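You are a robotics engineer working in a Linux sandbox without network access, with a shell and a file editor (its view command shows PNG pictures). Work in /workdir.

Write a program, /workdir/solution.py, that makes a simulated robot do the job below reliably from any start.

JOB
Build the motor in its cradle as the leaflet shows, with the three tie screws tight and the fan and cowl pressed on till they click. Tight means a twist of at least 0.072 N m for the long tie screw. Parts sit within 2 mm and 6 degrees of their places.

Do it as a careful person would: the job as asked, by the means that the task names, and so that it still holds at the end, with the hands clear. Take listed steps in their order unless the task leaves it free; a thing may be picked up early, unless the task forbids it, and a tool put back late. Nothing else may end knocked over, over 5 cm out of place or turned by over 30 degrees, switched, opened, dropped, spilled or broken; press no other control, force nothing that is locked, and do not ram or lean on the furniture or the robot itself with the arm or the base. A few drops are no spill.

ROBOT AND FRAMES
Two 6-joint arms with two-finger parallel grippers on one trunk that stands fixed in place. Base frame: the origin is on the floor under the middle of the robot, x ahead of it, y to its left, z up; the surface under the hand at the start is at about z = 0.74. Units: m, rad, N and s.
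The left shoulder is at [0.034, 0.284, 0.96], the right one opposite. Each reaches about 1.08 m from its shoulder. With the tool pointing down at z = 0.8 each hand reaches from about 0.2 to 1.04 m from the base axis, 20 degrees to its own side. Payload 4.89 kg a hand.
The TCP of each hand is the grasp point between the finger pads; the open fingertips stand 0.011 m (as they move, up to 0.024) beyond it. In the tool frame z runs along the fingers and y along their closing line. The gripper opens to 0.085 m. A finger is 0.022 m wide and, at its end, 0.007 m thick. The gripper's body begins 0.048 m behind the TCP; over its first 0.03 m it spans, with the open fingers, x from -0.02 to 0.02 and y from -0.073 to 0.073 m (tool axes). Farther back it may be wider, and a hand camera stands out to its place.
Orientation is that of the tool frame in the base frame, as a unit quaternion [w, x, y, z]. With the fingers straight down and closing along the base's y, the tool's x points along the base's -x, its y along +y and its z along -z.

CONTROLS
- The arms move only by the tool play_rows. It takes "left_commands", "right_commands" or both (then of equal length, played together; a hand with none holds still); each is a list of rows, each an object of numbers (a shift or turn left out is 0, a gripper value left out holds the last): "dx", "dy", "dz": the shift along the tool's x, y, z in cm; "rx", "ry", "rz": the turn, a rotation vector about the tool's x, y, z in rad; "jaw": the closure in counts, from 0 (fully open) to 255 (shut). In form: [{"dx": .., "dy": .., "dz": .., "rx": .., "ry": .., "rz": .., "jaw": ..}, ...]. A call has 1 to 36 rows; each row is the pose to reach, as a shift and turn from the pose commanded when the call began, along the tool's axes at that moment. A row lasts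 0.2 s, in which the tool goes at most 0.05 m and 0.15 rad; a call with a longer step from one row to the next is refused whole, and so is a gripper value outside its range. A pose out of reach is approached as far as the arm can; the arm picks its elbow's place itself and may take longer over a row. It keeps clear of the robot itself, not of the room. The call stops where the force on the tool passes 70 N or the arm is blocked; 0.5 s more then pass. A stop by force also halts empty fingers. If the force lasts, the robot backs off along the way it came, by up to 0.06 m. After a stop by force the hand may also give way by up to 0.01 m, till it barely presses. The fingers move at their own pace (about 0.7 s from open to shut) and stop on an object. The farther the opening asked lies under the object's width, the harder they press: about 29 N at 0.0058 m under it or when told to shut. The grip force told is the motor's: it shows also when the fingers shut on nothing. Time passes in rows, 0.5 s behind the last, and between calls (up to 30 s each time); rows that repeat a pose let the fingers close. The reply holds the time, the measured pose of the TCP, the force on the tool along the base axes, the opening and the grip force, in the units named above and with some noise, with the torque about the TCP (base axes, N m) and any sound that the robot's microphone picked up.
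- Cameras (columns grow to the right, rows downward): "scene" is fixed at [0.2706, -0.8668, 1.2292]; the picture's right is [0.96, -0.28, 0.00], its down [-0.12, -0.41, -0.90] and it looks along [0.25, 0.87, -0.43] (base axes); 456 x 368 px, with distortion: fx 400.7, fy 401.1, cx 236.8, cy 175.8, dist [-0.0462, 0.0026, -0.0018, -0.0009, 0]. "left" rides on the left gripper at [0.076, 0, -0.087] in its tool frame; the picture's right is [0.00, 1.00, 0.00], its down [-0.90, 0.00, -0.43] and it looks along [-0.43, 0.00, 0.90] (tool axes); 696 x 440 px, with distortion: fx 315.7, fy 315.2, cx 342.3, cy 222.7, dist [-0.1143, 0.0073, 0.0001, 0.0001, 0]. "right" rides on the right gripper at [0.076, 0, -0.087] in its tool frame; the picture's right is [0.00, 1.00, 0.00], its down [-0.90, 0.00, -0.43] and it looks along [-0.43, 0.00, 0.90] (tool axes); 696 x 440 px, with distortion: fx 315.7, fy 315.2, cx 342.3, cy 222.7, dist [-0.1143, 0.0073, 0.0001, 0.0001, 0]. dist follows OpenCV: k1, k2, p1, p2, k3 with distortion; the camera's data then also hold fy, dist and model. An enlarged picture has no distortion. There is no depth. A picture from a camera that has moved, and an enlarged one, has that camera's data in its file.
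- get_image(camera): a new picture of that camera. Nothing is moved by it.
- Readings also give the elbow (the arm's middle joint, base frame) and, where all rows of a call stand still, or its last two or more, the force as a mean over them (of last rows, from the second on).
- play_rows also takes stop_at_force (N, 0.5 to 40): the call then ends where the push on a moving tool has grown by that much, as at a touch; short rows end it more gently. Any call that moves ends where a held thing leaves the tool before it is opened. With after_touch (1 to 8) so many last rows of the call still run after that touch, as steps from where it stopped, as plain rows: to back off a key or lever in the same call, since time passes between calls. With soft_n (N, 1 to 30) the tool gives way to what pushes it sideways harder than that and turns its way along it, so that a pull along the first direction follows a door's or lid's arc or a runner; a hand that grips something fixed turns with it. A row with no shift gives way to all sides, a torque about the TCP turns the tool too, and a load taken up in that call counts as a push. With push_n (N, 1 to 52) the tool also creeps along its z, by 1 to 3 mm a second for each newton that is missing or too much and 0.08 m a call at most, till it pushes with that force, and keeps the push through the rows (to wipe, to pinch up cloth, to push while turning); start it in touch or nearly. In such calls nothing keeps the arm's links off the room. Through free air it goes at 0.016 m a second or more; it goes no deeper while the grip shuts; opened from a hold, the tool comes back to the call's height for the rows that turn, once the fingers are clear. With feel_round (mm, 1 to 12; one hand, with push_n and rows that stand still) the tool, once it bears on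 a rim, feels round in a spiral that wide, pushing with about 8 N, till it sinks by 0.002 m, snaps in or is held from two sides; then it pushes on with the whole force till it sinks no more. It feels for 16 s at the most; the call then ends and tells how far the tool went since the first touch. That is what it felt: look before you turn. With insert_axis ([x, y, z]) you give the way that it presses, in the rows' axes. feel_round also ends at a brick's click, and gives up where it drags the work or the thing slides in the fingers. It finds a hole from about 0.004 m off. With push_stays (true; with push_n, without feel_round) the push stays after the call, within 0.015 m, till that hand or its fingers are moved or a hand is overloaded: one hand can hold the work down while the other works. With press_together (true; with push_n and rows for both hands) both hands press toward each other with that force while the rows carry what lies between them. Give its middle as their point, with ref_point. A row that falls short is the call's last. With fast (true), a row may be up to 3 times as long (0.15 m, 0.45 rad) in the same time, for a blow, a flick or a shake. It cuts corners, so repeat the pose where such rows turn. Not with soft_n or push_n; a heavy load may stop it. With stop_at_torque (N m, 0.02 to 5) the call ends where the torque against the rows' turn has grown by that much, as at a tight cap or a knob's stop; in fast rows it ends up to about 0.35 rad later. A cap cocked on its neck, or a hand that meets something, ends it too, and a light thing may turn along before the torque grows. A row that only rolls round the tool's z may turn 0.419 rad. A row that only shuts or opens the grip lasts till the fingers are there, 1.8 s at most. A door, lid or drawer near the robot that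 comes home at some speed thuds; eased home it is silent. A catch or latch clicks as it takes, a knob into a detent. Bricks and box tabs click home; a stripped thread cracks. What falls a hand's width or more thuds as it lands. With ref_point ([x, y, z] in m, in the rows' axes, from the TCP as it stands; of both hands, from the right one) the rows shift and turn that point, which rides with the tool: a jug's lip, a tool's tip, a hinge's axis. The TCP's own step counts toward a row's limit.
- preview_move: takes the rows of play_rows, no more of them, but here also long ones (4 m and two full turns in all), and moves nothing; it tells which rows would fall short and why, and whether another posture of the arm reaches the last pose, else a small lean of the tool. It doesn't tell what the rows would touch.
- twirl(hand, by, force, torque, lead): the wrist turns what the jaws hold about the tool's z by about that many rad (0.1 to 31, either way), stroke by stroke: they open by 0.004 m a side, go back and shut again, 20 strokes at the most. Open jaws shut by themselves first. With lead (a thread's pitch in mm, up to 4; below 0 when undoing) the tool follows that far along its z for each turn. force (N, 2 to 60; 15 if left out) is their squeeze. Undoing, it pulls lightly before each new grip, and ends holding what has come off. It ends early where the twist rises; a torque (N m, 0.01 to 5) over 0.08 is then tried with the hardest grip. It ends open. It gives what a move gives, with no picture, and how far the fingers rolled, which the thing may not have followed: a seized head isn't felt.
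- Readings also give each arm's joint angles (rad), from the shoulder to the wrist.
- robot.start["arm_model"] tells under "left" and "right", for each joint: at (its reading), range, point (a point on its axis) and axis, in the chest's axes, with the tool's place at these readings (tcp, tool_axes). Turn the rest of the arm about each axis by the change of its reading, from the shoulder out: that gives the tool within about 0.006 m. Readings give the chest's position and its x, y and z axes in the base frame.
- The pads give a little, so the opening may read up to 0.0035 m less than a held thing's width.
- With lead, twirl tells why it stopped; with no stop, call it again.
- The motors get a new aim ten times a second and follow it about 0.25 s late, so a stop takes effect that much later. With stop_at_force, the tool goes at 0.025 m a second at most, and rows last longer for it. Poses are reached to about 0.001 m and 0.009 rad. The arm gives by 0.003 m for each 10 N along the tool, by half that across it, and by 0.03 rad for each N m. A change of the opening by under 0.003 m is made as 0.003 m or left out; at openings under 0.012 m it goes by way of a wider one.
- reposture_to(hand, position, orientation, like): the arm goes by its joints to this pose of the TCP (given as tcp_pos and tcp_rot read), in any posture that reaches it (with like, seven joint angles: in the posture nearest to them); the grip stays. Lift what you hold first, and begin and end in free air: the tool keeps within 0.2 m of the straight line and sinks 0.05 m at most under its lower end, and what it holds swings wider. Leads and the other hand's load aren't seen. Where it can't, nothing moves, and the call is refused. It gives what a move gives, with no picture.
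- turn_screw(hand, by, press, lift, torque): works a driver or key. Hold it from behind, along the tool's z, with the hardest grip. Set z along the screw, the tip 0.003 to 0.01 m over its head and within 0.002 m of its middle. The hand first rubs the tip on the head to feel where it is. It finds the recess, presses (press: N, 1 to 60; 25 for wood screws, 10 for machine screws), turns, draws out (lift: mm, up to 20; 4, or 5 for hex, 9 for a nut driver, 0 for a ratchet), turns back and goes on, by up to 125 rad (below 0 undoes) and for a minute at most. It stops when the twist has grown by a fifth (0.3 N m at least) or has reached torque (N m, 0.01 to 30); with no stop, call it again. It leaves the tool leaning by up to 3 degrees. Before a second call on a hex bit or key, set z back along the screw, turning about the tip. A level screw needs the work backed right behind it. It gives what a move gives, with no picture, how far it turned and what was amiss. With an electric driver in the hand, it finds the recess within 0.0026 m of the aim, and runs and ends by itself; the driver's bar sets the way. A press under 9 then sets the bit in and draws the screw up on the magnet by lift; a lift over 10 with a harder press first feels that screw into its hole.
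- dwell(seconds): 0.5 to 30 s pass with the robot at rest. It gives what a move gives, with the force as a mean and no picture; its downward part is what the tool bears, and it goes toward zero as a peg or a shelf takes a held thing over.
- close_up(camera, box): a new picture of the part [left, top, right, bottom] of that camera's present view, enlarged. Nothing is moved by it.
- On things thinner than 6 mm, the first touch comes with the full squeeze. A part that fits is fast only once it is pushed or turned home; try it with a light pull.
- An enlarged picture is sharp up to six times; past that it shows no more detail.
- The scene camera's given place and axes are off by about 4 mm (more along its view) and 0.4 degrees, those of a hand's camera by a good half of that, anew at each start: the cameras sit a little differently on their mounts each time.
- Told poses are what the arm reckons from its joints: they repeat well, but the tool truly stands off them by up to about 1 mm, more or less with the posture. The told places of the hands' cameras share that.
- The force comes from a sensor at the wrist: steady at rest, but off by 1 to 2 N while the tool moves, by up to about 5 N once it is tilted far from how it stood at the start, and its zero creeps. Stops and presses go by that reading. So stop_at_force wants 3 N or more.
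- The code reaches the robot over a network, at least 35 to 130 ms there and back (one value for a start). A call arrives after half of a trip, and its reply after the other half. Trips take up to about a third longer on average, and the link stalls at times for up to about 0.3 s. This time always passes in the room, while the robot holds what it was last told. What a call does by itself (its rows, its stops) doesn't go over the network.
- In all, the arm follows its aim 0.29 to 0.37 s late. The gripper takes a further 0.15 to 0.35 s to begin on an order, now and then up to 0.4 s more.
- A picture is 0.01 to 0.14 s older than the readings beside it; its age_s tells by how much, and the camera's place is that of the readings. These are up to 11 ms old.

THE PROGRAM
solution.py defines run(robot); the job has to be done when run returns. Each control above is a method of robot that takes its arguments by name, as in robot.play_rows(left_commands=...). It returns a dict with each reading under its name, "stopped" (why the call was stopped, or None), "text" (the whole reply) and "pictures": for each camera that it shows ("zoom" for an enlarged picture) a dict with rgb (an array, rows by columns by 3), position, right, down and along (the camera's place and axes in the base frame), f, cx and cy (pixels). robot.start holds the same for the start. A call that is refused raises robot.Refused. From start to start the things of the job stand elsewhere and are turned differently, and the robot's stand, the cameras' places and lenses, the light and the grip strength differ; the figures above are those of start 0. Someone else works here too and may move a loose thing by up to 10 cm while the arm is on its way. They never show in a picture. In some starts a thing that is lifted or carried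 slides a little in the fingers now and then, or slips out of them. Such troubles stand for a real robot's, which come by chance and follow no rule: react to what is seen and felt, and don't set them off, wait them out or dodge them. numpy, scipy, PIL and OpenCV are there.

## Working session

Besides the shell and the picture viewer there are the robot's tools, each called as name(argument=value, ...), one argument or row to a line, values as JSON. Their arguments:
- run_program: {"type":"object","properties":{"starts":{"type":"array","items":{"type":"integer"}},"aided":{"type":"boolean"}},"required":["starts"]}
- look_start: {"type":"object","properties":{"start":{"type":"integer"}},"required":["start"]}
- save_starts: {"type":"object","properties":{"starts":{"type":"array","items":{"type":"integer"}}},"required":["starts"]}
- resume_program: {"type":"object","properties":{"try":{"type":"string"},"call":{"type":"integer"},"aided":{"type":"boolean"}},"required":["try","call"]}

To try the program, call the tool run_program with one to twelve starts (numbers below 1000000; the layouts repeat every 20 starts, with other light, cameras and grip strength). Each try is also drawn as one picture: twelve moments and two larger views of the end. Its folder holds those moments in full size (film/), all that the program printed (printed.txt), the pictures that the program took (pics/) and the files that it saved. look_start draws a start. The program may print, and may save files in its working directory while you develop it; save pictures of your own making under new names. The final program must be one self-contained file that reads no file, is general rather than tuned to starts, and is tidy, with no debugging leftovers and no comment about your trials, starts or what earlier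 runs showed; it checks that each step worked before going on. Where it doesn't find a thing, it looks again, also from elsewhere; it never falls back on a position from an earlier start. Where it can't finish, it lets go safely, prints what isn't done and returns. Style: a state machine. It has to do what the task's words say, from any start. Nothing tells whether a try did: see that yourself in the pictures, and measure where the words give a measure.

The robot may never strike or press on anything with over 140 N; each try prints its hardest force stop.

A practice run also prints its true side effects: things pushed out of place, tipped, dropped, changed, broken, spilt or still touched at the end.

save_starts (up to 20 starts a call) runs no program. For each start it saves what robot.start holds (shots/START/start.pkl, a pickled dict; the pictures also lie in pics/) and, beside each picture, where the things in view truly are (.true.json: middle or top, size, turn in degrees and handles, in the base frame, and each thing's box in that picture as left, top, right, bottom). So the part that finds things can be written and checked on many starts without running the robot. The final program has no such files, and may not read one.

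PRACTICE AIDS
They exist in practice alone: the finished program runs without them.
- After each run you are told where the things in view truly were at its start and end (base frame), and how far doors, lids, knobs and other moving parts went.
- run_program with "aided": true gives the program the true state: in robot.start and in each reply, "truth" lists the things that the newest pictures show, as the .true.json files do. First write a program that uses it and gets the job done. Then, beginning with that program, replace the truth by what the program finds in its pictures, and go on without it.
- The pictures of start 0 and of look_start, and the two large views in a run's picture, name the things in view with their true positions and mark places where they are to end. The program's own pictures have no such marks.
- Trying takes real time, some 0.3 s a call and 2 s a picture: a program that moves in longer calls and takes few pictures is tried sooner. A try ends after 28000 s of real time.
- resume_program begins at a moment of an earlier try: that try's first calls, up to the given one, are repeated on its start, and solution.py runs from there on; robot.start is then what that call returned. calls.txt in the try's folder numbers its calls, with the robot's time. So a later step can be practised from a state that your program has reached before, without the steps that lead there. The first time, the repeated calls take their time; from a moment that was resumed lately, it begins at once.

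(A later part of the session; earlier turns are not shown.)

```bash
cd /workdir; cat src/f_task.py | sed -n 1,520p
```

```text
# ---------------------------------------------------------------------- steps

class Grasp:
    """Where the fingers take a part.  Lengths are given in mm, angles in degrees.

    width, height, spot: the width that is gripped, and the height and place on the part that the fingertips aim at.
    yaws: the first hand yaw against an upright part that suits the fingers, and how it repeats.
    turns: the hand's yaws against the axis of a part that lies.
    spare, pinch: how much wider than the part the fingers open, and how much narrower they are told to shut.
    tip: a part that lay isn't handed over but put down again, tipped up by that much.
    """

    def __init__(self, width, height, yaws=(0, 0), turns=(0,), spare=14, pinch=9, tip=None, spot=(0, 0)):
        self.width, self.point = width * MM, np.array([*spot, height]) * MM
        self.yaws, self.turns, self.tip = np.multiply(yaws, DEG), np.multiply(turns, DEG), tip and tip * DEG
        self.opening, self.shut = (width + spare) * MM, max(width - pinch, 0) * MM


def drawing(width, height, turns=(0, 180), **options):
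    """A grasp that only draws a fallen part out of a tight place."""
    return Grasp(width, height, turns=turns, tip=0, **options)


class Step:
    """How one part is taken and set.  Lengths are given in mm, forces in N.

    top: the grasp from above.  sides: the grasps for when it has fallen over, the best first.
    base, spot: the thing that it is aimed at, and the place on that.
    seat, lead: the height of its foot over the table when set, and how much higher it first meets its base.
    short, drop: how far over its seat it may be let go, and the height over its seat that it is lowered to.
    push: the force that it is lowered with, if not by the grip's strength.
    press: the opening and the force with which the fingertips push it home; clicks: it clicks as it gets there.
    """

    def __init__(self, shape, top, sides, base, seat, lead, short=2, drop=-8, spot=(0, 0), push=None, press=None,
                 clicks=False):
        self.shape, self.top, self.sides, self.base = shape, top, sides, base
        self.seat, self.lead, self.short, self.drop = np.array([seat, lead, short, drop]) * MM
        self.spot, self.push, self.press, self.clicks = np.array([*spot, 0]) * MM, push, press, clicks


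BEARING_GRASPS = Grasp(26, 2.5), [Grasp(26, 4, turns=(0, 180), tip=45), drawing(8, 4, (-90, 90))]
SHIELD_GRASPS = Grasp(34.4, 31), [*(Grasp(76, 19, (90 - 120 * k, 180), spare=9, spot=spot)
                                    for k, spot in enumerate(Shape.spots((6, 0, 3)))),
                                  *(drawing(12, -2, spot=spot) for spot in Shape.spots(BOSSES))]
SEAL_GRASPS = Grasp(20, 2, pinch=3), [Grasp(20, 4.5, turns=(0, 180), pinch=4, tip=45), drawing(9, 4.5, (-90, 90))]
SCREW_GRASPS = Grasp(8.8, 47), [Grasp(5, 28), *(drawing(6, height, spare=10) for height in (12, 52, 28)),
                                drawing(67, 33.5, (-90, 90), spare=9), drawing(6, 3, spare=10),
                                drawing(6, 64, spare=10)]
STEPS = [
    Step(FLANGE, Grasp(32.8, 14.8, (0, 60), spare=10), [], CRADLE, 31, 11),
    Step(BEARING, *BEARING_GRASPS, FLANGE, 47, 6, short=5.5, press=(13, 25)),
    Step(STATOR, Grasp(58, 38), [Grasp(58, 20)], FLANGE, 41, 14),
    Step(ROTOR, Grasp(9, 99), [Grasp(31, 56), drawing(31, 56), drawing(9, 18), drawing(9, 108)], STATOR, 15.3, 92),
    Step(BEARING, *BEARING_GRASPS, ROTOR, 103.8, 42, short=12, press=(13, 25)),
    Step(SHIELD, *SHIELD_GRASPS, ROTOR, 87, 39),
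    *(Step(SCREW, *SCREW_GRASPS, SHIELD, 54.5, 59, short=36, drop=27, spot=spot, push=4, press=(0, 4))
      for spot in Shape.spots(BOSSES)),
    Step(DRIVER, Grasp(30, 149, (0, 90), pinch=30),
         [Grasp(26, 120), drawing(31, 182), drawing(6, 75), drawing(6, 35)], HOLDER, 2, 72, short=20),
    Step(SEAL, *SEAL_GRASPS, ROTOR, 124, 22, short=15, drop=8, push=12, press=(13, 12)),
    Step(FAN, Grasp(46, 2, (22.5, 45)), [Grasp(46, 4, (22.5, 45))], ROTOR, 133.7, 12, short=6, press=(13, 30),
         clicks=True),
    Step(COWL, Grasp(58, 14), [Grasp(58, 12)], SHIELD, 113, 34, short=6, press=(0, 30), clicks=True),
]
SCREW_STEPS = [step for step in STEPS if step.shape is SCREW]

# Places of the left hand; those of the right are mirrored.
LOOKOUTS = [(0.36, 0.24, 1.12), (0.45, 0.2, 1.14), (0.4, 0.38, 1.1), (0.4, 0.08, 1.1)]
PARK = (0.38, 0.58, 1.12)
HANDOVER, HANDOVER_YAW, HANDOVER_PITCH = (0.35, 0.15, 0.99), 68 * DEG, 120 * DEG

CALIBRATION = [(0.26, 0, 0, 0), (0.2, 0, 12, 0), (0.21, 90, 30, 0), (0.21, -90, 10, 0), (0.23, 130, 35, 0),
               (0.24, 45, 55, 30), (0.22, 0, 35, 0)]    # distance, yaw, slant and pitch of the views of the cradle
LEANS = np.array([0, -12, 12, -20, 20, -30, 30]) * DEG  # for a part that an upright hand can't get at
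STEEPEST = 2.0                                          # the slope at which a carried part rises and sinks
SURE, LIKELY = 0.36, 0.17                               # scores of the fit of a lost part
FALLEN_OVER = 50 * DEG                                  # a part tilted by more is taken across and handed over
HOVER = 18 * MM                                         # how high over its base a part is aimed before it is lowered
FREE_RUN = 30                                           # rad that a screw turns with its head still off the shield
SETTLING = 1.5                                          # rad that the driver may turn on a screw that is tight
TWIST = 0.12                                            # N m, well over what counts as tight
SETBACKS = 14                                           # how many one step may have


class Trouble(Exception):
    """Something that the job can't go on with."""


class Builder:
    """The state machine: each state is a method that returns the next state."""

    def __init__(self, robot):
        self.robot = robot
        self.arms = {side: Arm(robot, side) for side in ("left", "right")}
        self.arm = self.arms["left"]                     # the arm in work; the other is parked, or is the giver
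        self.bench = Bench()
        self.todo = list(STEPS)
        self.screws_due = SCREW_STEPS * 3                # all are run down, then drawn tight, then tried
        self.thing = None                                # the part in work
        self.picker = self.grasp = self.approach = None  # the arm that takes it, and how: the hand's yaw and lean
        self.hold = None                                 # its pose in the tool frame while it is held
        self.giver = self.given = None                   # the arm that holds it out to the other, and its grasp
        self.before = None                               # the arm, its pose and its view of the motor without the part
        self.bad_yaws, self.bad_grasps = [], []          # those with which a grip of this part has failed
        self.blanks = []                                 # places where a grip has shut on nothing
        self.setbacks = self.misses = 0                  # of this step; since the part was last gripped
        self.aside = np.zeros(3)                         # how far from the aim the part is tried after its misses

    def run(self):
        state = self.survey
        try:
            while state:
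                state = state()
        except (Trouble, self.robot.Refused) as trouble:
            self.give_up(trouble)

    @property
    def step(self):
        return self.todo[0]

    def again(self, state, why):
        """Counts a setback and goes on with the state that mends it."""
        why = f"the {self.step.shape.name} {why}"
        self.setbacks += 1
        if self.setbacks > SETBACKS:
            raise Trouble(why)
        print(why + "; trying again")
        return state

    def lost(self):
        return self.again(self.search, "has slipped out of the fingers")

    # ------------------------------------------------------------ moving about

    def other(self, arm):
        return self.arms["right" if arm.side == "left" else "left"]

    def nearest_first(self, point):
        return sorted(self.arms.values(), key=lambda arm: -arm.sign * point[1])

    def use(self, arm):
        """Hands the work to an arm and parks the other."""
        if arm is not self.arm:
            self.travel(self.arm.mirrored(PARK))
            self.arm = arm

    def travel(self, goal, opening=None):
        """Goes to the goal over the things on the way, and tells whether it got there.

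        The empty hand goes in an arch.  A part is carried low, so that it takes no harm if it falls.
        """
        arm, posts = self.arm, self.bench.posts(self.thing if self.hold else None)
        openings = [arm.opening] if opening is None else np.linspace(arm.opening, opening, 3)
        body, margin = np.vstack([underside(one) for one in openings]), (22 if self.hold else 13) * MM
        if self.hold:
            hull = self.thing.shape.hull(self.hold)
            body = np.vstack([body, hull, hull + UP * (self.leeway() - HOVER)])
        poses, lifts = [arm.aim] + arm.line(arm.aim, goal, 0.015), []
        for points in (pose.at(body) for pose in poses):
            beside, above = gaps(points, posts)
            lifts.append(margin - 3 * MM - above[beside < margin].min(initial=points[:, 2].min() - arm.table))
        lifts, places = np.array(lifts), np.array([pose.p for pose in poses])
        if self.hold:
            lifts[[0, -1]] = np.maximum(lifts[[0, -1]], 0)
            apart = np.linalg.norm(places[:, None, :2] - places[:, :2], axis=-1)
            lifts = np.max(places[:, 2] + lifts - STEEPEST * apart, axis=1) - places[:, 2]
        else:
            lifts = arch(np.maximum(lifts, 0))
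        bends = np.nonzero(np.r_[1, np.abs(np.diff(lifts, 2)) > 0.3 * MM, 1])[0]
        return arm.move(*(poses[k].raised(lifts[k]) for k in bends), goal,
                        jaw=None if opening is None else jaw_count(opening))

    def view_of(self, point, radius, yaws, slant):
        """Goes to where least is hidden round a point, of the places at these yaws, and takes an enlarged picture."""
        arm, posts = self.arm, self.bench.posts()
        ring = point + SCREW.rim(np.arange(8) * np.pi / 4) * radius
        poses = [arm.viewpoint(point, distance, yaw, slant) for distance in (0.28, 0.35, 0.45) for yaw in yaws]
        poses = [pose for pose in poses if pose.p[2] > arm.table + self.thing.shape.height + 60 * MM
                 and clearance(pose.at(underside(0.085)), posts) > 25 * MM] or poses[-1:]
        poses.sort(key=lambda pose: hidden((ring + point) / 2, pose.at(arm.seat.p), self.bench.solids()).sum() // 2)
        self.travel(next((pose for pose in poses if arm.reaches(pose, arm.mirrored(PARK))), poses[0]), 0.085)
        return self.look(ring, 5 * MM)

    def side_view(self, point, radius, yaw=0.0):
        return self.view_of(point, radius, yaw + np.array([-70, 70, -105, 105]) * DEG * self.arm.sign, 30 * DEG)

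    def look(self, points, margin):
        view = self.arm.look(points, margin)
        if self.hold:
            view.blockers.append((self.thing.shape, self.held()))
        if self.giver:
            view.blockers.append((fingers(self.giver.opening), self.giver.pose))
        return view

    def measure(self, thing, shift, reach, angles=(0.2, 0.2, 4), sure=1.0):
        """Fits a thing anew near where it was; a sure fit replaces its pose."""
        shape = thing.shape
        view = self.look(shape.hull(thing.pose), reach + 3 * MM)
        spread = slack(shift, angles)
        variants = shape.turns(thing.pose) if reach > 10 * MM else None
        fit = match(view, shape, thing.pose, spread, self.bench.solids(thing), reach, variants)
        if fit.score > shape.sure * sure:
            thing.pose = fit.pose
        return fit.score > shape.sure * sure

    def verify(self, spread, least, reach, yaw=0.0):
        """The pose of the part in work as views of its top from two sides have it; None if it doesn't show there."""
        pose, shape, solids = self.thing.pose, self.thing.shape, self.bench.solids(self.thing)
        top, radius = pose.at(UP * shape.height), shape.radius + 0.25 * min(shape.height, 0.1) + 10 * MM
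        second, first = self.side_view(top, radius, yaw), self.view_of(top, radius, [yaw], 0.3)
        fit = match(first, shape, pose, spread, solids, 7 * MM, shape.turns(pose))
        fit = confirmed(first, second, shape, fit.pose, solids)
        return fit.pose if fit.score > least and norm(fit.pose.at(UP * shape.height) - top) < reach else None

    # ------------------------------------------------------- getting to know it

    def scan(self, shapes):
        """Looks for waiting things from where the hand is: widely first, then closely at what is left unexplained."""
        arm, bench = self.arm, self.bench
        wide = arm.picture([110, 0, 574, 293])
        bench.learn(arm, wide, [shape for shape in shapes if shape not in (SCREW, DRIVER)])
        if set(shapes) & set(bench.missing()):
            bench.learn(arm, arm.overview(), [shape for shape in bench.missing() if shape is not SCREW])
        for patch in patches(bench.riddles(wide, arm.table)):
            if set(shapes) & set(bench.missing()):
                bench.learn(arm, arm.look(wide.on_level(corners(patch), arm.table), 10 * MM), bench.missing())

    def lookouts(self):
        """Goes from one place with a view of the table to the next."""
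        for place in LOOKOUTS:
            for arm in (self.arm, self.other(self.arm)):
                self.use(arm)
                self.travel(arm.mirrored(place), 0.085)
                yield

    def survey(self):
        for _ in self.lookouts():
            self.scan(self.bench.missing())
            if not self.bench.missing():
                return self.calibrate
        raise Trouble("not found: " + ", ".join(shape.name for shape in self.bench.missing()))

    def calibrate(self):
        """Finds how each camera sits on its hand from views of the cradle."""
        cradle = self.bench.having(CRADLE)[0]
        for arm in (self.arms["right"], self.arms["left"]):
            self.use(arm)
            views = []
            for distance, yaw, slant, pitch in CALIBRATION:
                angles = np.array([-yaw * arm.sign, slant, pitch]) * DEG
                pose = arm.viewpoint(cradle.pose.at(UP * 0.034), distance, *angles)
                if clearance(pose.at(underside(arm.opening)), self.bench.posts()) > 12 * MM and self.travel(pose):
                    views.append(arm.look(CRADLE.hull(cradle.pose), 8 * MM))
            cradle.pose.p[2] = TABLE
            arm.mount, cradle.pose, agreeing = calibrated(views, CRADLE, cradle.pose)
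            if agreeing < 3:
                raise Trouble("the cradle doesn't show well enough to calibrate the cameras")
            arm.table = cradle.pose.p[2]
        self.bench.forget(cradle)
        self.bench.correct()
        self.bench.built.append(cradle)
        self.bench.stands.append(Thing(PLATE, cradle.pose))
        return self.choose

    # ---------------------------------------------------- finding a lost part

    def search(self):
        """Looks for a part that is gone: in its stand, then from one place after the other till it is sure of it."""
        thing, shape, bench = self.thing, self.thing.shape, self.bench
        best = Fit(self.held() if self.hold else thing.pose)
        last, self.hold = best.pose.at(shape.middle), None
        self.arm.move(self.arm.aim.raised(0.06), step=0.02)
        self.dismiss_giver()
        bench.forget(thing)
        if thing.stand():
            bench.loose.insert(0, thing)
            least = shape.sure * 0.97 ** self.setbacks
            if self.doubt(thing.pose) < 2 and self.verify(slack((1, 1, 0.5), (1, 1, 3)), least, 4 * MM):
                return self.choose
            bench.take(thing)
        for view, change in self.outlooks(last):
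            if not shape.stand and self.stands_somewhere(shape):
                return self.choose
            for fit in self.examine(view, change):
                middle = fit.pose.at(shape.middle)
                fit.score *= within(FALL_AREA, middle) * 0.7 ** min(self.doubt(fit.pose), 2)
                fit.score /= 1 + (norm((middle - last)[:2]) / 0.5) ** 2
                best = max(best, fit, key=lambda fit: fit.score)
                if best.score > SURE:
                    return self.adopt(best.pose)
            if best.score > LIKELY and not self.doubt(best.pose):
                return self.adopt(best.pose)
        if best.score < LIKELY:
            self.setbacks += SETBACKS // 3
            return self.again(self.search, "isn't to be found")
        return self.adopt(best.pose)

    def stands_somewhere(self, shape):
        """Whether a lost part shows upright on the table from where the hand is."""
        known = self.bench.having(shape)
        self.scan([shape])
        for thing in self.bench.having(shape):
            if thing not in known and self.doubt(thing.pose) > 1:
                self.bench.forget(thing)
        return shape not in self.bench.missing()

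    def doubt(self, pose):
        """How often a grip has found nothing there."""
        return sum(norm(pose.at(self.thing.shape.middle) - blank) < 8 * MM for blank in self.blanks)

    def outlooks(self, last):
        """Goes to the motor, to the last place of the part and all over the table.  Yields views and what is new."""
        (arm, pose, before), near = self.before, self.nearest_first(last)[0]
        places = [(arm, pose), (near, near.viewpoint([*last[:2], arm.table], 0.38, 0, 10 * DEG))]
        for viewer, place in places[::1 if norm((last - self.place().p)[:2]) < 0.2 else -1]:
            self.use(viewer)
            self.travel(place, 0.085)
            view = self.arm.overview()
            yield view, changes(before, view, arm.table) if place is pose else self.bench.riddles(view, arm.table)
        for _ in self.lookouts():
            view = self.arm.overview()
            yield view, self.bench.riddles(view, arm.table)

    def examine(self, view, change):
        """Yields fits of the lost part on the patches of a change, each made from two sides."""
        arm, bench, shape, solids = self.arm, self.bench, self.thing.shape, self.bench.solids()
        change, seats = change * within(FALL_AREA, view.on_level(view.pixels(), arm.table)), self.seats()
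        leads = [(patch, arm.look(view.on_level(corners(patch), arm.table), 15 * MM)) for patch in patches(change, 3)]
        for patch, close in leads:
            pixel = np.argwhere(patch).mean(0)[::-1]
            spot, ground = bench.landing(view, pixel, arm.table), view.on_level(pixel, arm.table)
            levels = [arm.table] + [spot[2]] * int(spot[2] > arm.table + 8 * MM)
            inner = view.read(np.float32(patch), view.project(close.camera.p + close.rays(close.pixels()))) > 0.5
            if not inner.any():
                continue
            poses = [] if shape.slender else hunt(close, shape, inner, levels, solids)
            near = [seat for seat in seats if overlap(close, shape, seat, inner, solids) > 0.3]
            if near:
                variants = [pose for seat in near for pose in shape.turns(seat)]
                spread = slack((2, 2, 2), (2, 2, 3), lever=-shape.middle)
                poses.insert(0, match(close, shape, near[0], spread, solids, 5 * MM, variants).pose)
            if poses:
                second = self.side_view(poses[0].at(shape.middle), max(shape.height / 2, shape.radius) + 15 * MM)
                fits = [confirmed(close, second, shape, pose, solids) for pose in poses]
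                yield max(fits, key=lambda fit: fit.score)
            if shape.slender:
                middle, radius = (spot + ground) / 2, 0.7 * shape.height + 15 * MM
                views = self.view_of(middle, radius, [0], 15 * DEG), self.side_view(middle, radius)
                marks = [(view, np.float32(np.where(patch, 1, np.minimum(view.marked(solids, 2), 0))))]
                marks += [(one, one.marked(solids, int(1.5 * MM * one.scale(middle)))) for one in views]
                yield lying(marks, shape, levels, lambda points: bench.floor(points, arm.table))

    def seats(self):
        """The poses in which the part may have stuck on the way to its place; the rotor may lean in the stator."""
        shape, place = self.thing.shape, self.place()
        leans = [yawed(k * np.pi / 4) @ turn([tilt * DEG, 0, 0]) @ UP for k in range(8) for tilt in (10, 20)]
        return [swung(place.raised(height), shape.middle, axis) for axis in [UP] + leans * (shape is ROTOR)
                for height in np.arange(0, self.step.lead + 2 * MM, (4 if shape.slender else 2) * MM)]

    def adopt(self, pose):
        """Takes the lost part to be at a pose."""
        shape = self.thing.shape
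        if shape.reversible and pose.tilt > np.pi / 2:
            pose = pose * Pose(2 * shape.middle, DOWN)
        pose = pose.raised(max(self.arm.table + shape.resting(pose.R) - pose.at(shape.middle)[2], 0))
        waits = pose.tilt < 4 * DEG and pose.p[2] < self.arm.table + 3 * MM and not shape.stand
        self.bench.loose.insert(0, Thing(shape, Pose(pose.p, yawed(pose.yaw)) if waits else pose, waits=waits))
        return self.choose

    # ---------------------------------------------------------- taking a part

    def choose(self):
        """Settles which part is next, and with which hand and how it can be taken."""
        if not self.todo:
            return self.finish
        step = self.step
        thing = self.thing = self.bench.having(step.shape)[0]
        if not thing.waits and self.in_place(step.short if step.press and not self.misses else 2 * MM):
            return self.settle_in
        grasps = [step.top] if thing.pose.tilt < FALLEN_OVER else sorted(step.sides, key=self.bad_grasps.count)
        for self.grasp, self.picker in product(grasps, self.nearest_first(thing.pose.p)):
            if thing.waits:
                thing.pose.p[2] = self.picker.table + step.shape.sunk
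            for self.approach in self.approaches():
                hand = self.grip_pose()[0]
                self.use(self.picker)
                if self.picker.reaches(hand.raised(0.2), hand.moved([-10 * MM, 0, 0])):
                    return self.sight
        self.blanks.append(thing.pose.at(step.shape.middle))
        self.setbacks += SETBACKS // 4 if self.setbacks else SETBACKS      # only a lost part may have been mistaken
        return self.again(self.search, "lies where no hand can take it")

    def approaches(self):
        """Yaws and leans at which the fingers have room; first for each lean that with most room and least turn."""
        pose, grasp, leans, others = self.thing.pose, self.grasp, LEANS, []
        yaws = turned = np.arange(-10, 11) * 15 * DEG
        if self.lies():
            if abs(pose.tilt - np.pi / 2) > 8 * DEG:
                leans = LEANS + np.clip(pose.tilt - np.pi / 2, -30 * DEG, 30 * DEG)
            turned = np.repeat([0, -12 * DEG, 12 * DEG], len(grasp.turns))
            yaws = wrap(np.arctan2(-pose.R[1, 2], -pose.R[0, 2]) + np.tile(grasp.turns, 3) + turned)
            turned = np.abs(turned) * 3 + np.abs(yaws) / 3
        for lean in leans:
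            rooms = [min(self.grip_pose((yaw, lean))[1], 12 * MM) - (angle / 0.8) ** 2 * MM
                     - 15 * MM * sum(abs(wrap(yaw - bad, np.pi)) < 25 * DEG for bad in self.bad_yaws)
                     for yaw, angle in zip(yaws, turned)]
            ranked = [(yaws[k], lean) for k in np.argsort(np.negative(rooms), kind="stable") if rooms[k] > -np.inf]
            yield from ranked[:1]
            others += ranked[1:]
        yield from others

    def lies(self):
        return FALLEN_OVER <= self.thing.pose.tilt < np.pi - FALLEN_OVER

    def grip_pose(self, approach=None):
        """The hand's pose on the part, as deep as there is room for; and how much room the fingers have there."""
        grasp, pose, (yaw, lean) = self.grasp, self.thing.pose, approach or self.approach
        first, period = grasp.yaws
        if period and not self.lies():
            yaw += wrap(pose.yaw + first - yaw, period)
        if grasp is self.step.top:
            axes, corner = swing(UP, pose.R[:, 2]) @ tool(pose.p, yaw, lean).R, 0 if period else 5 * MM
            start, way, play = pose.at(grasp.point), -axes[:, 2], self.thing.shape.height - grasp.point[2] - 3 * MM
        else:
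            axes, corner = tool(pose.p, yaw, lean).R, 8.5 * MM
            start, way, play = pose.at(grasp.point) - UP * 10 * MM, UP, 8.6 * MM
        corner *= np.clip(lean / (15 * DEG), -1, 1)                     # leaning pads grip by their lowest corner
        tip = np.array([corner, 0, fingertip_reach(grasp.width)])
        posts, open_hand, shut_hand = self.bench.posts(self.thing), underside(grasp.opening), underside(grasp.width)
        posts = posts[gaps(start[None], posts)[0][0] < 0.25]
        for back in np.r_[np.arange(0, min(play, 10 * MM), 0.5 * MM), np.arange(10 * MM, play, 3 * MM)]:
            hand = Pose(start + way * back, axes) * Pose(-tip)
            if hand.at(shut_hand)[:, 2].min() > self.picker.table + 0.7 * MM:
                room = clearance(hand.at(open_hand), posts)
                if room > 0.7 * MM:
                    return hand, room - back
        return hand, -np.inf

    def sight(self):
        """Measures what the part is to go on, with the hand that will bring it and at the yaw that it will have."""
        step, hand = self.step, self.grip_pose()[0]
        self.use(self.picker if self.grasp is step.top else self.other(self.picker))
        arm, base = self.arm, self.bench.topmost(SHIELD if step.shape is DRIVER else step.base)
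        keyed = step.shape.period and self.grasp is step.top and step.shape is not DRIVER
        yaw = heading(self.hand_for(0, hand.inverse() * self.thing.pose)) if keyed else 0
        self.travel(arm.viewpoint(self.bench.topmost(CRADLE).pose.at(UP * 0.034), 0.27, yaw, 12 * DEG), 0.085)
        self.measure(base, (1, 1, 0.3), 4 * MM, (0.5, 0.5, 1))
        if not self.setbacks:
            self.before = arm, arm.aim, arm.overview()
            self.before[2].blockers.append((step.shape, self.thing.pose))
        self.use(self.picker)
        return self.locate

    def locate(self):
        """Comes down over the part.  One that waits is measured from afar and again just before the grip."""
        thing, grasp = self.thing, self.grasp
        top = thing.shape.hull(thing.pose)[:, 2].max() - thing.pose.at(grasp.point)[2] + 10 * MM
        far = max(top + 20 * MM, self.arm.table + 85 * MM - thing.pose.at(grasp.point)[2])
        for height, shift, reach in ((far, 3, 14 * MM), (top + 4 * MM, 2, 4 * MM)):
            self.travel(self.grip_pose()[0] * Pose(-UP * height), grasp.opening)
            if thing.waits and not self.measure(thing, (shift, shift, 0.3), reach, sure=0.9 ** self.setbacks):
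                return self.again(self.search, "isn't where it was")
        return self.grip

    def grip(self):
        """Goes round the part by feel, shuts the fingers and lifts it."""
        arm, grasp, thing, from_top = self.arm, self.grasp, self.thing, self.grasp is self.step.top
        goal = self.grip_pose()[0]
        above = goal * Pose(UP * goal.local(arm.aim.p)[2])
        arm.move(above)
        if not arm.move(goal.raised(0 if from_top else -5 * MM), step=0.005, stop_at_force=6):
            if goal.local(arm.pose.p)[2] < -3 * MM:
                self.bad_yaws.append(heading(goal))
                return self.missed(above, "is in the fingers' way")
            goal = goal * Pose(UP * (goal.local(arm.pose.p)[2] - 0.6 * MM))
            arm.move(goal)
        arm.settle(goal)
        arm.grip(grasp.shut)
        if not self.gripping():
            arm.grip(grasp.opening)
            self.blanks.append(thing.pose.at(thing.shape.middle))
            return self.missed(above, "didn't come between the fingers")
        hold = arm.pose.inverse() * thing.pose
        endwise = abs(hold.R[1, 2]) > 0.7
        hold = swung(hold, grasp.point, unit(hold.R[:, 2] * ([0, 1, 0] if endwise else [1, 0, 1])))
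        hold.p[1] += np.mean(arm.middles or [0]) - hold.at(grasp.point)[1]
        self.dismiss_giver()
        self.hold, self.misses, self.aside, self.bad_grasps, stand = hold, 0, np.zeros(3), [], thing.stand()
        arm.clicks = self.other(arm).clicks = 0
        self.bench.take(thing)
        arm.move(arm.aim.raised(self.leeway() + thing.shape.stand.height + 2 * MM if stand else 12 * MM), step=0.01)
        if not self.gripping():
            return self.lost()
        if not from_top:
            return self.present if grasp.tip is None else self.set_down
        return self.set_down if self.approach[1] else self.aim_driver if thing.shape is DRIVER else self.carry

    def missed(self, above, why):
        """Draws back from a grip that has failed."""
        self.arm.move(above)
        self.bad_grasps.append(self.grasp)
        return self.again((self.take_back if self.setbacks % 2 else self.offer) if self.giver else self.search, why)

    def gripping(self, arm=None, grasp=None):
        arm, width = arm or self.arm, (grasp or self.grasp).width
        return abs(arm.opening - width) < 4.5 * MM and arm.opening > 0.7 * width and arm.squeeze > 2

    def clicked(self):
        return self.step.clicks and any(arm.clicks for arm in self.arms.values())

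    def held(self):
        return self.arm.pose * self.hold

    def leeway(self):
        """The room that is kept under the held part, which may slide down in the fingers."""
        above = self.thing.shape.height - self.grasp.point[2]
        return float(np.clip(above * (self.grasp is self.step.top), HOVER, 32 * MM))
```

```bash
cd /workdir; cat src/f_task.py | sed -n 520,832p
```

```text
    def check_hold(self):
        """Measures how the part sits in the fingers, where it may have slid down.  Returns whether it shows there."""
        arm, shape, guess = self.arm, self.thing.shape, self.held()
        view = arm.look(np.vstack([shape.hull(guess), shape.hull(guess.raised(10 * MM - self.leeway()))]), 3 * MM)
        pivot = self.grasp.point + UP * min(18 * MM, (shape.height - self.grasp.point[2]) / 2)
        spread = slack((0.6, 0.6, 0.2 if shape is DRIVER else 1.2), (0.3, 1.5, 3), arm.pose.R, -guess.R @ pivot)
        swings = [swung(guess, pivot, turn(arm.pose.R[:, 1] * angle * DEG) @ guess.R[:, 2])
                  for angle in ((-3, -1.5, 0, 1.5, 3) if shape.slender else (0,))]
        depths = range(-10 if shape is DRIVER else -2, round(self.leeway() / MM) + 1, 2)
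        shifts = [(arm.pose.R[:, 0] * along - UP * depth) * MM
                  for depth in depths for along in {0, round(depth / 4), -round(depth / 4)}]
        slides = [Pose(pose.p + shift, pose.R @ yawed(angle * DEG))
                  for pose in swings for shift in shifts for angle in ((-4, 0, 4) if shape.period else (0,))]
        still, slid = (match(view, shape, guess, spread, reach=2.5 * MM, variants=poses, tries=tries)
                       for poses, tries in ((swings, 4), (slides, 8)))
        fit = slid if slid.score > still.score + 0.05 else still
        if fit.score > shape.sure:
            self.hold = arm.pose.inverse() * fit.pose
            arm.middles.append(self.hold.at(pivot)[1])
        return fit.score > shape.sure

    def lower(self, depth, force=None):
        """Goes down till the part meets more than the fingers can push without sliding on it."""
        self.arm.move(self.arm.aim.raised(-depth), step=0.0015, stop_at_force=force or max(0.38 * self.arm.squeeze, 4))
        self.arm.rest()

    def let_go(self):
        self.thing.pose, self.hold = self.held(), None
        self.arm.grip(self.grasp.opening)

    def resting_place(self):
        """The hand's pose that has the part in its stand, or on a free place of the table that both hands reach."""
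        arm, shape, held, from_top = self.arm, self.thing.shape, self.held(), self.grasp is self.step.top
        if from_top and shape.stand:
            return Pose(self.bench.topmost(shape.stand).pose.p + UP * shape.sunk, yawed(held.yaw)) * self.hold.inverse()
        yaw = 0 if from_top or self.grasp.tip else np.arctan2(self.hold.R[1, 2], self.hold.R[0, 2]) / 2
        lean = max(self.approach[1] - (self.grasp.tip or 0), -45 * DEG)
        axes = yawed(held.yaw) if from_top else tool(held.p, yaw, lean).R @ self.hold.R
        hull, posts = shape.hull(Pose(R=axes)), self.bench.posts()
        offset = np.r_[hull.mean(0)[:2], hull[:, 2].min()]
        grid = np.mgrid[0.34:0.52:0.02, -0.4:0.41:0.02, :1].reshape(3, -1).T + UP * arm.table
        for room, place in product((18 * MM, 3 * MM), sorted(grid, key=lambda place: norm(place - held.p))):
            hand, points = Pose(place - offset, axes) * self.hold.inverse(), hull + place - offset
            later = tool(hand.p) if from_top else tool(place + UP * 20 * MM, -yaw)
            body = np.vstack([points, hand.at(underside(self.grasp.opening)), later.at(underside(0.085))])
            if points[:, 0].min() > 0.29 and clearance(body, posts) > room:
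                if arm.reaches(later.raised(0.2), later.moved([-25 * MM, 0, 0]), hand):
                    return hand
        raise Trouble(f"there is no place to put the {shape.name} down")

    def put_down(self):
        """Brings the part down on a resting place.  Returns whether it got there."""
        goal, stand = self.resting_place(), self.grasp is self.step.top and self.thing.shape.stand
        height = self.leeway() + 2 * MM + (stand.height if stand else 0)
        if self.travel(goal.raised(height)):
            self.lower(height + 8 * MM, 5)
        return self.arm.pose.p[2] < goal.p[2] + self.leeway()

    def set_down(self):
        """Puts the part down, to take it anew."""
        arm, thing = self.arm, self.thing
        rests = self.put_down()
        if not self.gripping():
            return self.lost()
        if not rests:
            return self.again(self.set_down, "doesn't come down on its resting place")
        self.let_go()
        if self.grasp is not self.step.top:
            return self.again(self.search, "had to be laid down")
        thing.pose, thing.waits = Pose(thing.pose.p, yawed(thing.pose.yaw)), True
        self.bench.loose.insert(0, thing)
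        arm.move(arm.aim.raised(thing.shape.height + 15 * MM - self.grasp.point[2]))
        return self.choose

    # ------------------------------------------- handing a fallen part over

    def present(self):
        """Turns the fallen part as far upright as the arm can, where the other hand can take it by its top."""
        arm, axis = self.arm, self.hold.R[:, 2]
        pitch = -min(abs(np.arctan2(-axis[0], -axis[2])), HANDOVER_PITCH)
        place = arm.mirrored(HANDOVER).p + UP * 0.27 * max(-np.cos(pitch), 0)
        yaw = HANDOVER_YAW * arm.sign
        arrived = self.travel(tool(place, yaw, self.approach[1])) and arm.move(tool(place, yaw, pitch))
        if not self.gripping():
            return self.lost()
        if not arrived:
            return self.again(self.set_down, "didn't get to the other hand")
        self.thing.pose, self.hold = self.held(), None
        self.giver, self.given, self.arm = arm, self.grasp, self.other(arm)
        return self.offer

    def offer(self):
        """Measures the part that is held out from two sides, and plans a grip with the fingers across the giver's."""
        giver, thing = self.giver, self.thing
        giver.rest()
        if not self.gripping(giver, self.given):
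            return self.lost()
        self.grasp, self.approach = self.step.top, ((HANDOVER_YAW - np.pi / 2) * giver.sign, 0)
        spread = slack((4, 1, 3), (3, 2, 0.3), giver.pose.R, -thing.pose.R @ self.given.point)
        seen = self.verify(spread, LIKELY, 15 * MM, self.approach[0])
        if seen:
            thing.pose = swung(seen, UP * thing.shape.height, thing.pose.R[:, 2])
        self.travel(self.grip_pose()[0] * Pose(-UP * 0.13))
        return self.locate

    def take_back(self):
        """The giver keeps a part that the other hand can't get hold of, to lay it down."""
        self.arm.move(self.arm.aim * Pose(-UP * 0.13))
        self.use(self.giver)
        self.hold, self.grasp, self.giver = self.arm.pose.inverse() * self.thing.pose, self.given, None
        axis = self.hold.R[:, 2]
        self.approach = 0, np.clip(wrap(np.arctan2(axis[2], axis[0]), np.pi / 2), -30 * DEG, 30 * DEG)
        self.arm.move(tool(self.arm.aim.p, heading(self.arm.aim), self.approach[1]))
        return self.set_down

    def dismiss_giver(self):
        """The hand that held the part out lets go, draws back and parks."""
        if self.giver:
            giver, self.giver = self.giver, None
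            park = giver.mirrored(PARK)
            giver.grip(self.given.opening)
            giver.move(giver.aim * Pose(-UP * 0.07), step=0.02)
            giver.move(giver.aim * Pose(-UP * 0.05), tool(park.p, heading(giver.aim)), park)

    # --------------------------------------------------------- setting a part

    def place(self):
        """The pose that the part is to have, but for a yaw that it may differ by."""
        step, base = self.step, self.bench.topmost(self.step.base)
        mouth = min(self.arm.table + step.seat + step.lead - base.pose.p[2], base.shape.height)
        keyed = self.thing if step.shape is DRIVER else self.bench.topmost(FLANGE if step.shape is SHIELD else CRADLE)
        return Pose([*base.pose.at(step.spot + UP * mouth)[:2], self.arm.table + step.seat], yawed(keyed.pose.yaw))

    def in_place(self, short):
        """Whether the part is at its place, or at most that far over it."""
        shape, pose, place = self.step.shape, self.thing.pose, self.place()
        off = pose.at(shape.middle) - place.at(shape.middle)
        askew = max(pose.tilt, abs(wrap(pose.yaw - place.yaw, shape.period)) if shape.period else 0)
        return norm(off[:2]) < 2.5 * MM + shape.height / 40 and -3 * MM < off[2] < short and askew < 6 * DEG

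    def hand_for(self, height, hold=None):
        """The hand's pose that holds the part upright over its place, that high over its seat."""
        shape, place, hold = self.step.shape, self.place(), hold or self.hold
        yaw = -heading(hold.inverse())
        if shape.period:
            yaw = self.thing.pose.yaw if self.thing.waits else yaw
            yaw += wrap(place.yaw - yaw, shape.period)
        return Pose(place.p + UP * height, yawed(yaw)) * hold.inverse()

    def carry(self):
        """Brings the part over its place and measures how it sits in the fingers."""
        step = self.step
        arrived = self.travel(self.hand_for(step.lead + self.leeway() + 6 * MM))
        if not self.gripping():
            return self.lost()
        if not arrived:
            return self.again(self.carry, "didn't get to its place")
        if step.shape is not SCREW:
            self.check_hold()
        if self.misses or step.shape is DRIVER:
            self.measure(self.bench.topmost(step.base), (1, 1, 0.3), 3 * MM, (0.2, 0.2, 1))
        return self.insert

    def insert(self):
        """Lowers the part by feel, and lets go once it is far enough in."""
        arm, step = self.arm, self.step
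        start = self.hand_for(step.lead + HOVER).moved(self.aside)
        arm.move(start, step=0.01)
        arm.settle(start, self.hold.p, (0.35 if step.shape is SCREW else 0.6) * MM)
        opening = arm.opening
        self.lower(step.lead + HOVER - step.drop, step.push)
        if not self.gripping():
            return self.lost()
        high = self.held().p[2] - self.place().p[2]
        if step.shape is SEAL and arm.opening < opening + 0.5 * MM:     # on the shaft, it spreads the fingers
            arm.move(start, step=0.01)
            return self.again(self.set_down, "doesn't go on the shaft")
        if high > step.short and not self.clicked():
            arm.move(start, step=0.01)
            return self.aim_aside(slid=high > step.lead + 4 * MM)
        self.let_go()
        self.misses = 0
        return self.settle_in

    def aim_aside(self, slid):
        """After a miss the aim goes round in a spiral, or to and fro along the pads if the part has slid on them."""
        self.misses += 1
        if slid:
            self.aside = self.arm.aim.R[:, 0] * 2 * MM * (-1) ** self.misses * ((self.misses + 1) // 2)
        else:
            self.aside = yawed(2.4 * self.misses)[:, 0] * 0.9 * MM * np.sqrt(self.misses)
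        anew = self.misses == 4 and not self.step.shape.stand
        return self.again(self.set_down if anew else self.carry, "doesn't go in")

    def settle_in(self):
        """Notes the part as part of the motor, or the driver as back in its holder."""
        thing = self.thing
        self.bench.forget(thing)
        thing.waits = thing.shape is DRIVER
        (self.bench.loose if thing.waits else self.bench.built).append(thing)
        return self.press if self.step.press else self.check

    def press(self):
        """Pushes the part home with the fingertips, and feels how high it sits then."""
        arm, step, thing = self.arm, self.step, self.thing
        opening, force = step.press[0] * MM, step.press[1]
        start = fingertips(thing.pose.at(UP * (thing.shape.height + 6 * MM)), opening, heading(arm.aim))
        if norm((arm.aim.p - start.p)[:2]) > 5 * MM:
            self.travel(start.raised(15 * MM))
        arm.move(start.raised(max(arm.aim.p[2] - start.p[2], 0)))
        arm.grip(opening)
        for harder in (1, 1.5):
            arm.move(start)
            arm.move(start.raised(self.place().p[2] - thing.pose.p[2] - 10 * MM - harder * force * 0.3 * MM),
                     step=0.001, stop_at_force=harder * force)
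            arm.rest()
            high = arm.pose.p[2] - fingertip_reach(arm.opening) - thing.shape.height - self.place().p[2]
            if step.clicks and not self.clicked():
                home = harder > 1 and high < 0.8 * MM
            else:
                home = high < 1.8 * MM
            if home and high > -3 * MM:
                return self.check
        self.misses += 1
        return self.again(self.search, "doesn't sit home")

    def check(self):
        """Draws the hand back and looks whether the part sits at its place."""
        arm, step, thing = self.arm, self.step, self.thing
        thing.pose.p[2] = arm.table + step.seat
        clear = fingertips(thing.pose.at(UP * (max(thing.shape.height, 30 * MM) + 25 * MM)), 0, heading(arm.aim))
        arm.move(arm.aim.raised(max(clear.p[2] - arm.aim.p[2], 0)))
        self.travel(clear, 0.07)
        shows = step.shape is SCREW or self.measure(thing, (2, 2, 1), 6 * MM, sure=0.75) and self.in_place(4 * MM)
        if not shows:
            return self.again(self.search, "doesn't show at its place")
        if step.shape is not DRIVER or not self.screws_due:
            self.todo.pop(0)
            self.setbacks, self.bad_yaws, self.blanks = 0, [], []
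        return self.choose

    # ------------------------------------------------------------ the screws

    def over_screw(self, height):
        """The upright hand's pose with the driver's tip that high over the top of a loose screw."""
        step = self.screws_due[0]
        head = self.bench.topmost(SHIELD).pose.at(step.spot + UP * 26 * MM)
        head[2] = self.arm.table + step.seat + SCREW.height + height
        return tool(head - DOWN @ self.hold.p)

    def aim_driver(self):
        """Holds the driver over the next screw and measures its tip; one that sits askew goes back to be taken anew."""
        arm = self.arm
        if not self.screws_due:
            return self.carry
        arrived = self.travel(self.over_screw(24 * MM))
        if not self.gripping():
            return self.lost()
        if not arrived:
            return self.again(self.aim_driver, "didn't get to the screw")
        if not self.check_hold():
            return self.again(self.carry, "doesn't show in the fingers")
        slid = self.hold.p[2] - self.grasp.point[2] - fingertip_reach(arm.opening)
        askew = norm(self.hold.p[:2]) > 7 * MM or abs(slid) > 10 * MM
        return self.again(self.carry, "sits askew in the fingers") if askew else self.tighten

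    def tighten(self):
        """Feels for the next screw and turns it.  It is tight once it takes the twist without turning."""
        arm, start = self.arm, self.over_screw(14 * MM)
        arm.move(start.raised(arm.aim.p[2] - start.p[2]), start, step=0.015)
        arm.settle(start, self.hold.p)
        if arm.move(arm.aim.raised(-28 * MM), step=0.001, stop_at_force=4) or not self.gripping():
            arm.move(start, step=0.005)
            return self.again(self.carry, "doesn't meet the screw") if self.gripping() else self.lost()
        arm.move(arm.aim.raised(6 * MM))
        turned, wanted = 0, FREE_RUN if len(self.screws_due) > 2 * len(SCREW_STEPS) else 2 * FREE_RUN
        for _ in range(5):
            turned += arm.turn_screw(by=wanted - turned, press=10, lift=4, torque=TWIST)
            if arm.stopped or wanted - turned < 5:
                break
        tight = "twist has grown" in (arm.stopped or "") and turned < SETTLING
        arm.move(arm.aim.raised(24 * MM), step=0.005)
        screw = self.screws_due.pop(0)
        if tight or len(self.screws_due) >= len(SCREW_STEPS):
            return self.aim_driver
        doubtful = SCREW_STEPS if turned > SETTLING else [screw]      # turning one may slacken the others
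        self.screws_due += [other for other in doubtful if other not in self.screws_due]
        return self.again(self.aim_driver, "didn't find the screw tight")

    # -------------------------------------------------------------- the ends

    def finish(self):
        self.travel(self.arm.mirrored(PARK))
        print("The motor is built.")

    def give_up(self, trouble):
        """Tells what isn't done, puts down what is held and parks."""
        print(f"Stopped: {trouble}. Not done: " + ", ".join(step.shape.name for step in self.todo))
        try:
            if self.giver:
                self.take_back()
            if self.hold:
                self.put_down()
                self.let_go()
            self.arm.move(self.arm.aim.raised(0.08), step=0.02)
            self.travel(self.arm.mirrored(PARK), 0.085)
        except (Trouble, self.robot.Refused) as further:
            print(f"The hand stays where it is: {further}.")


def run(robot):
    Builder(robot).run()
```

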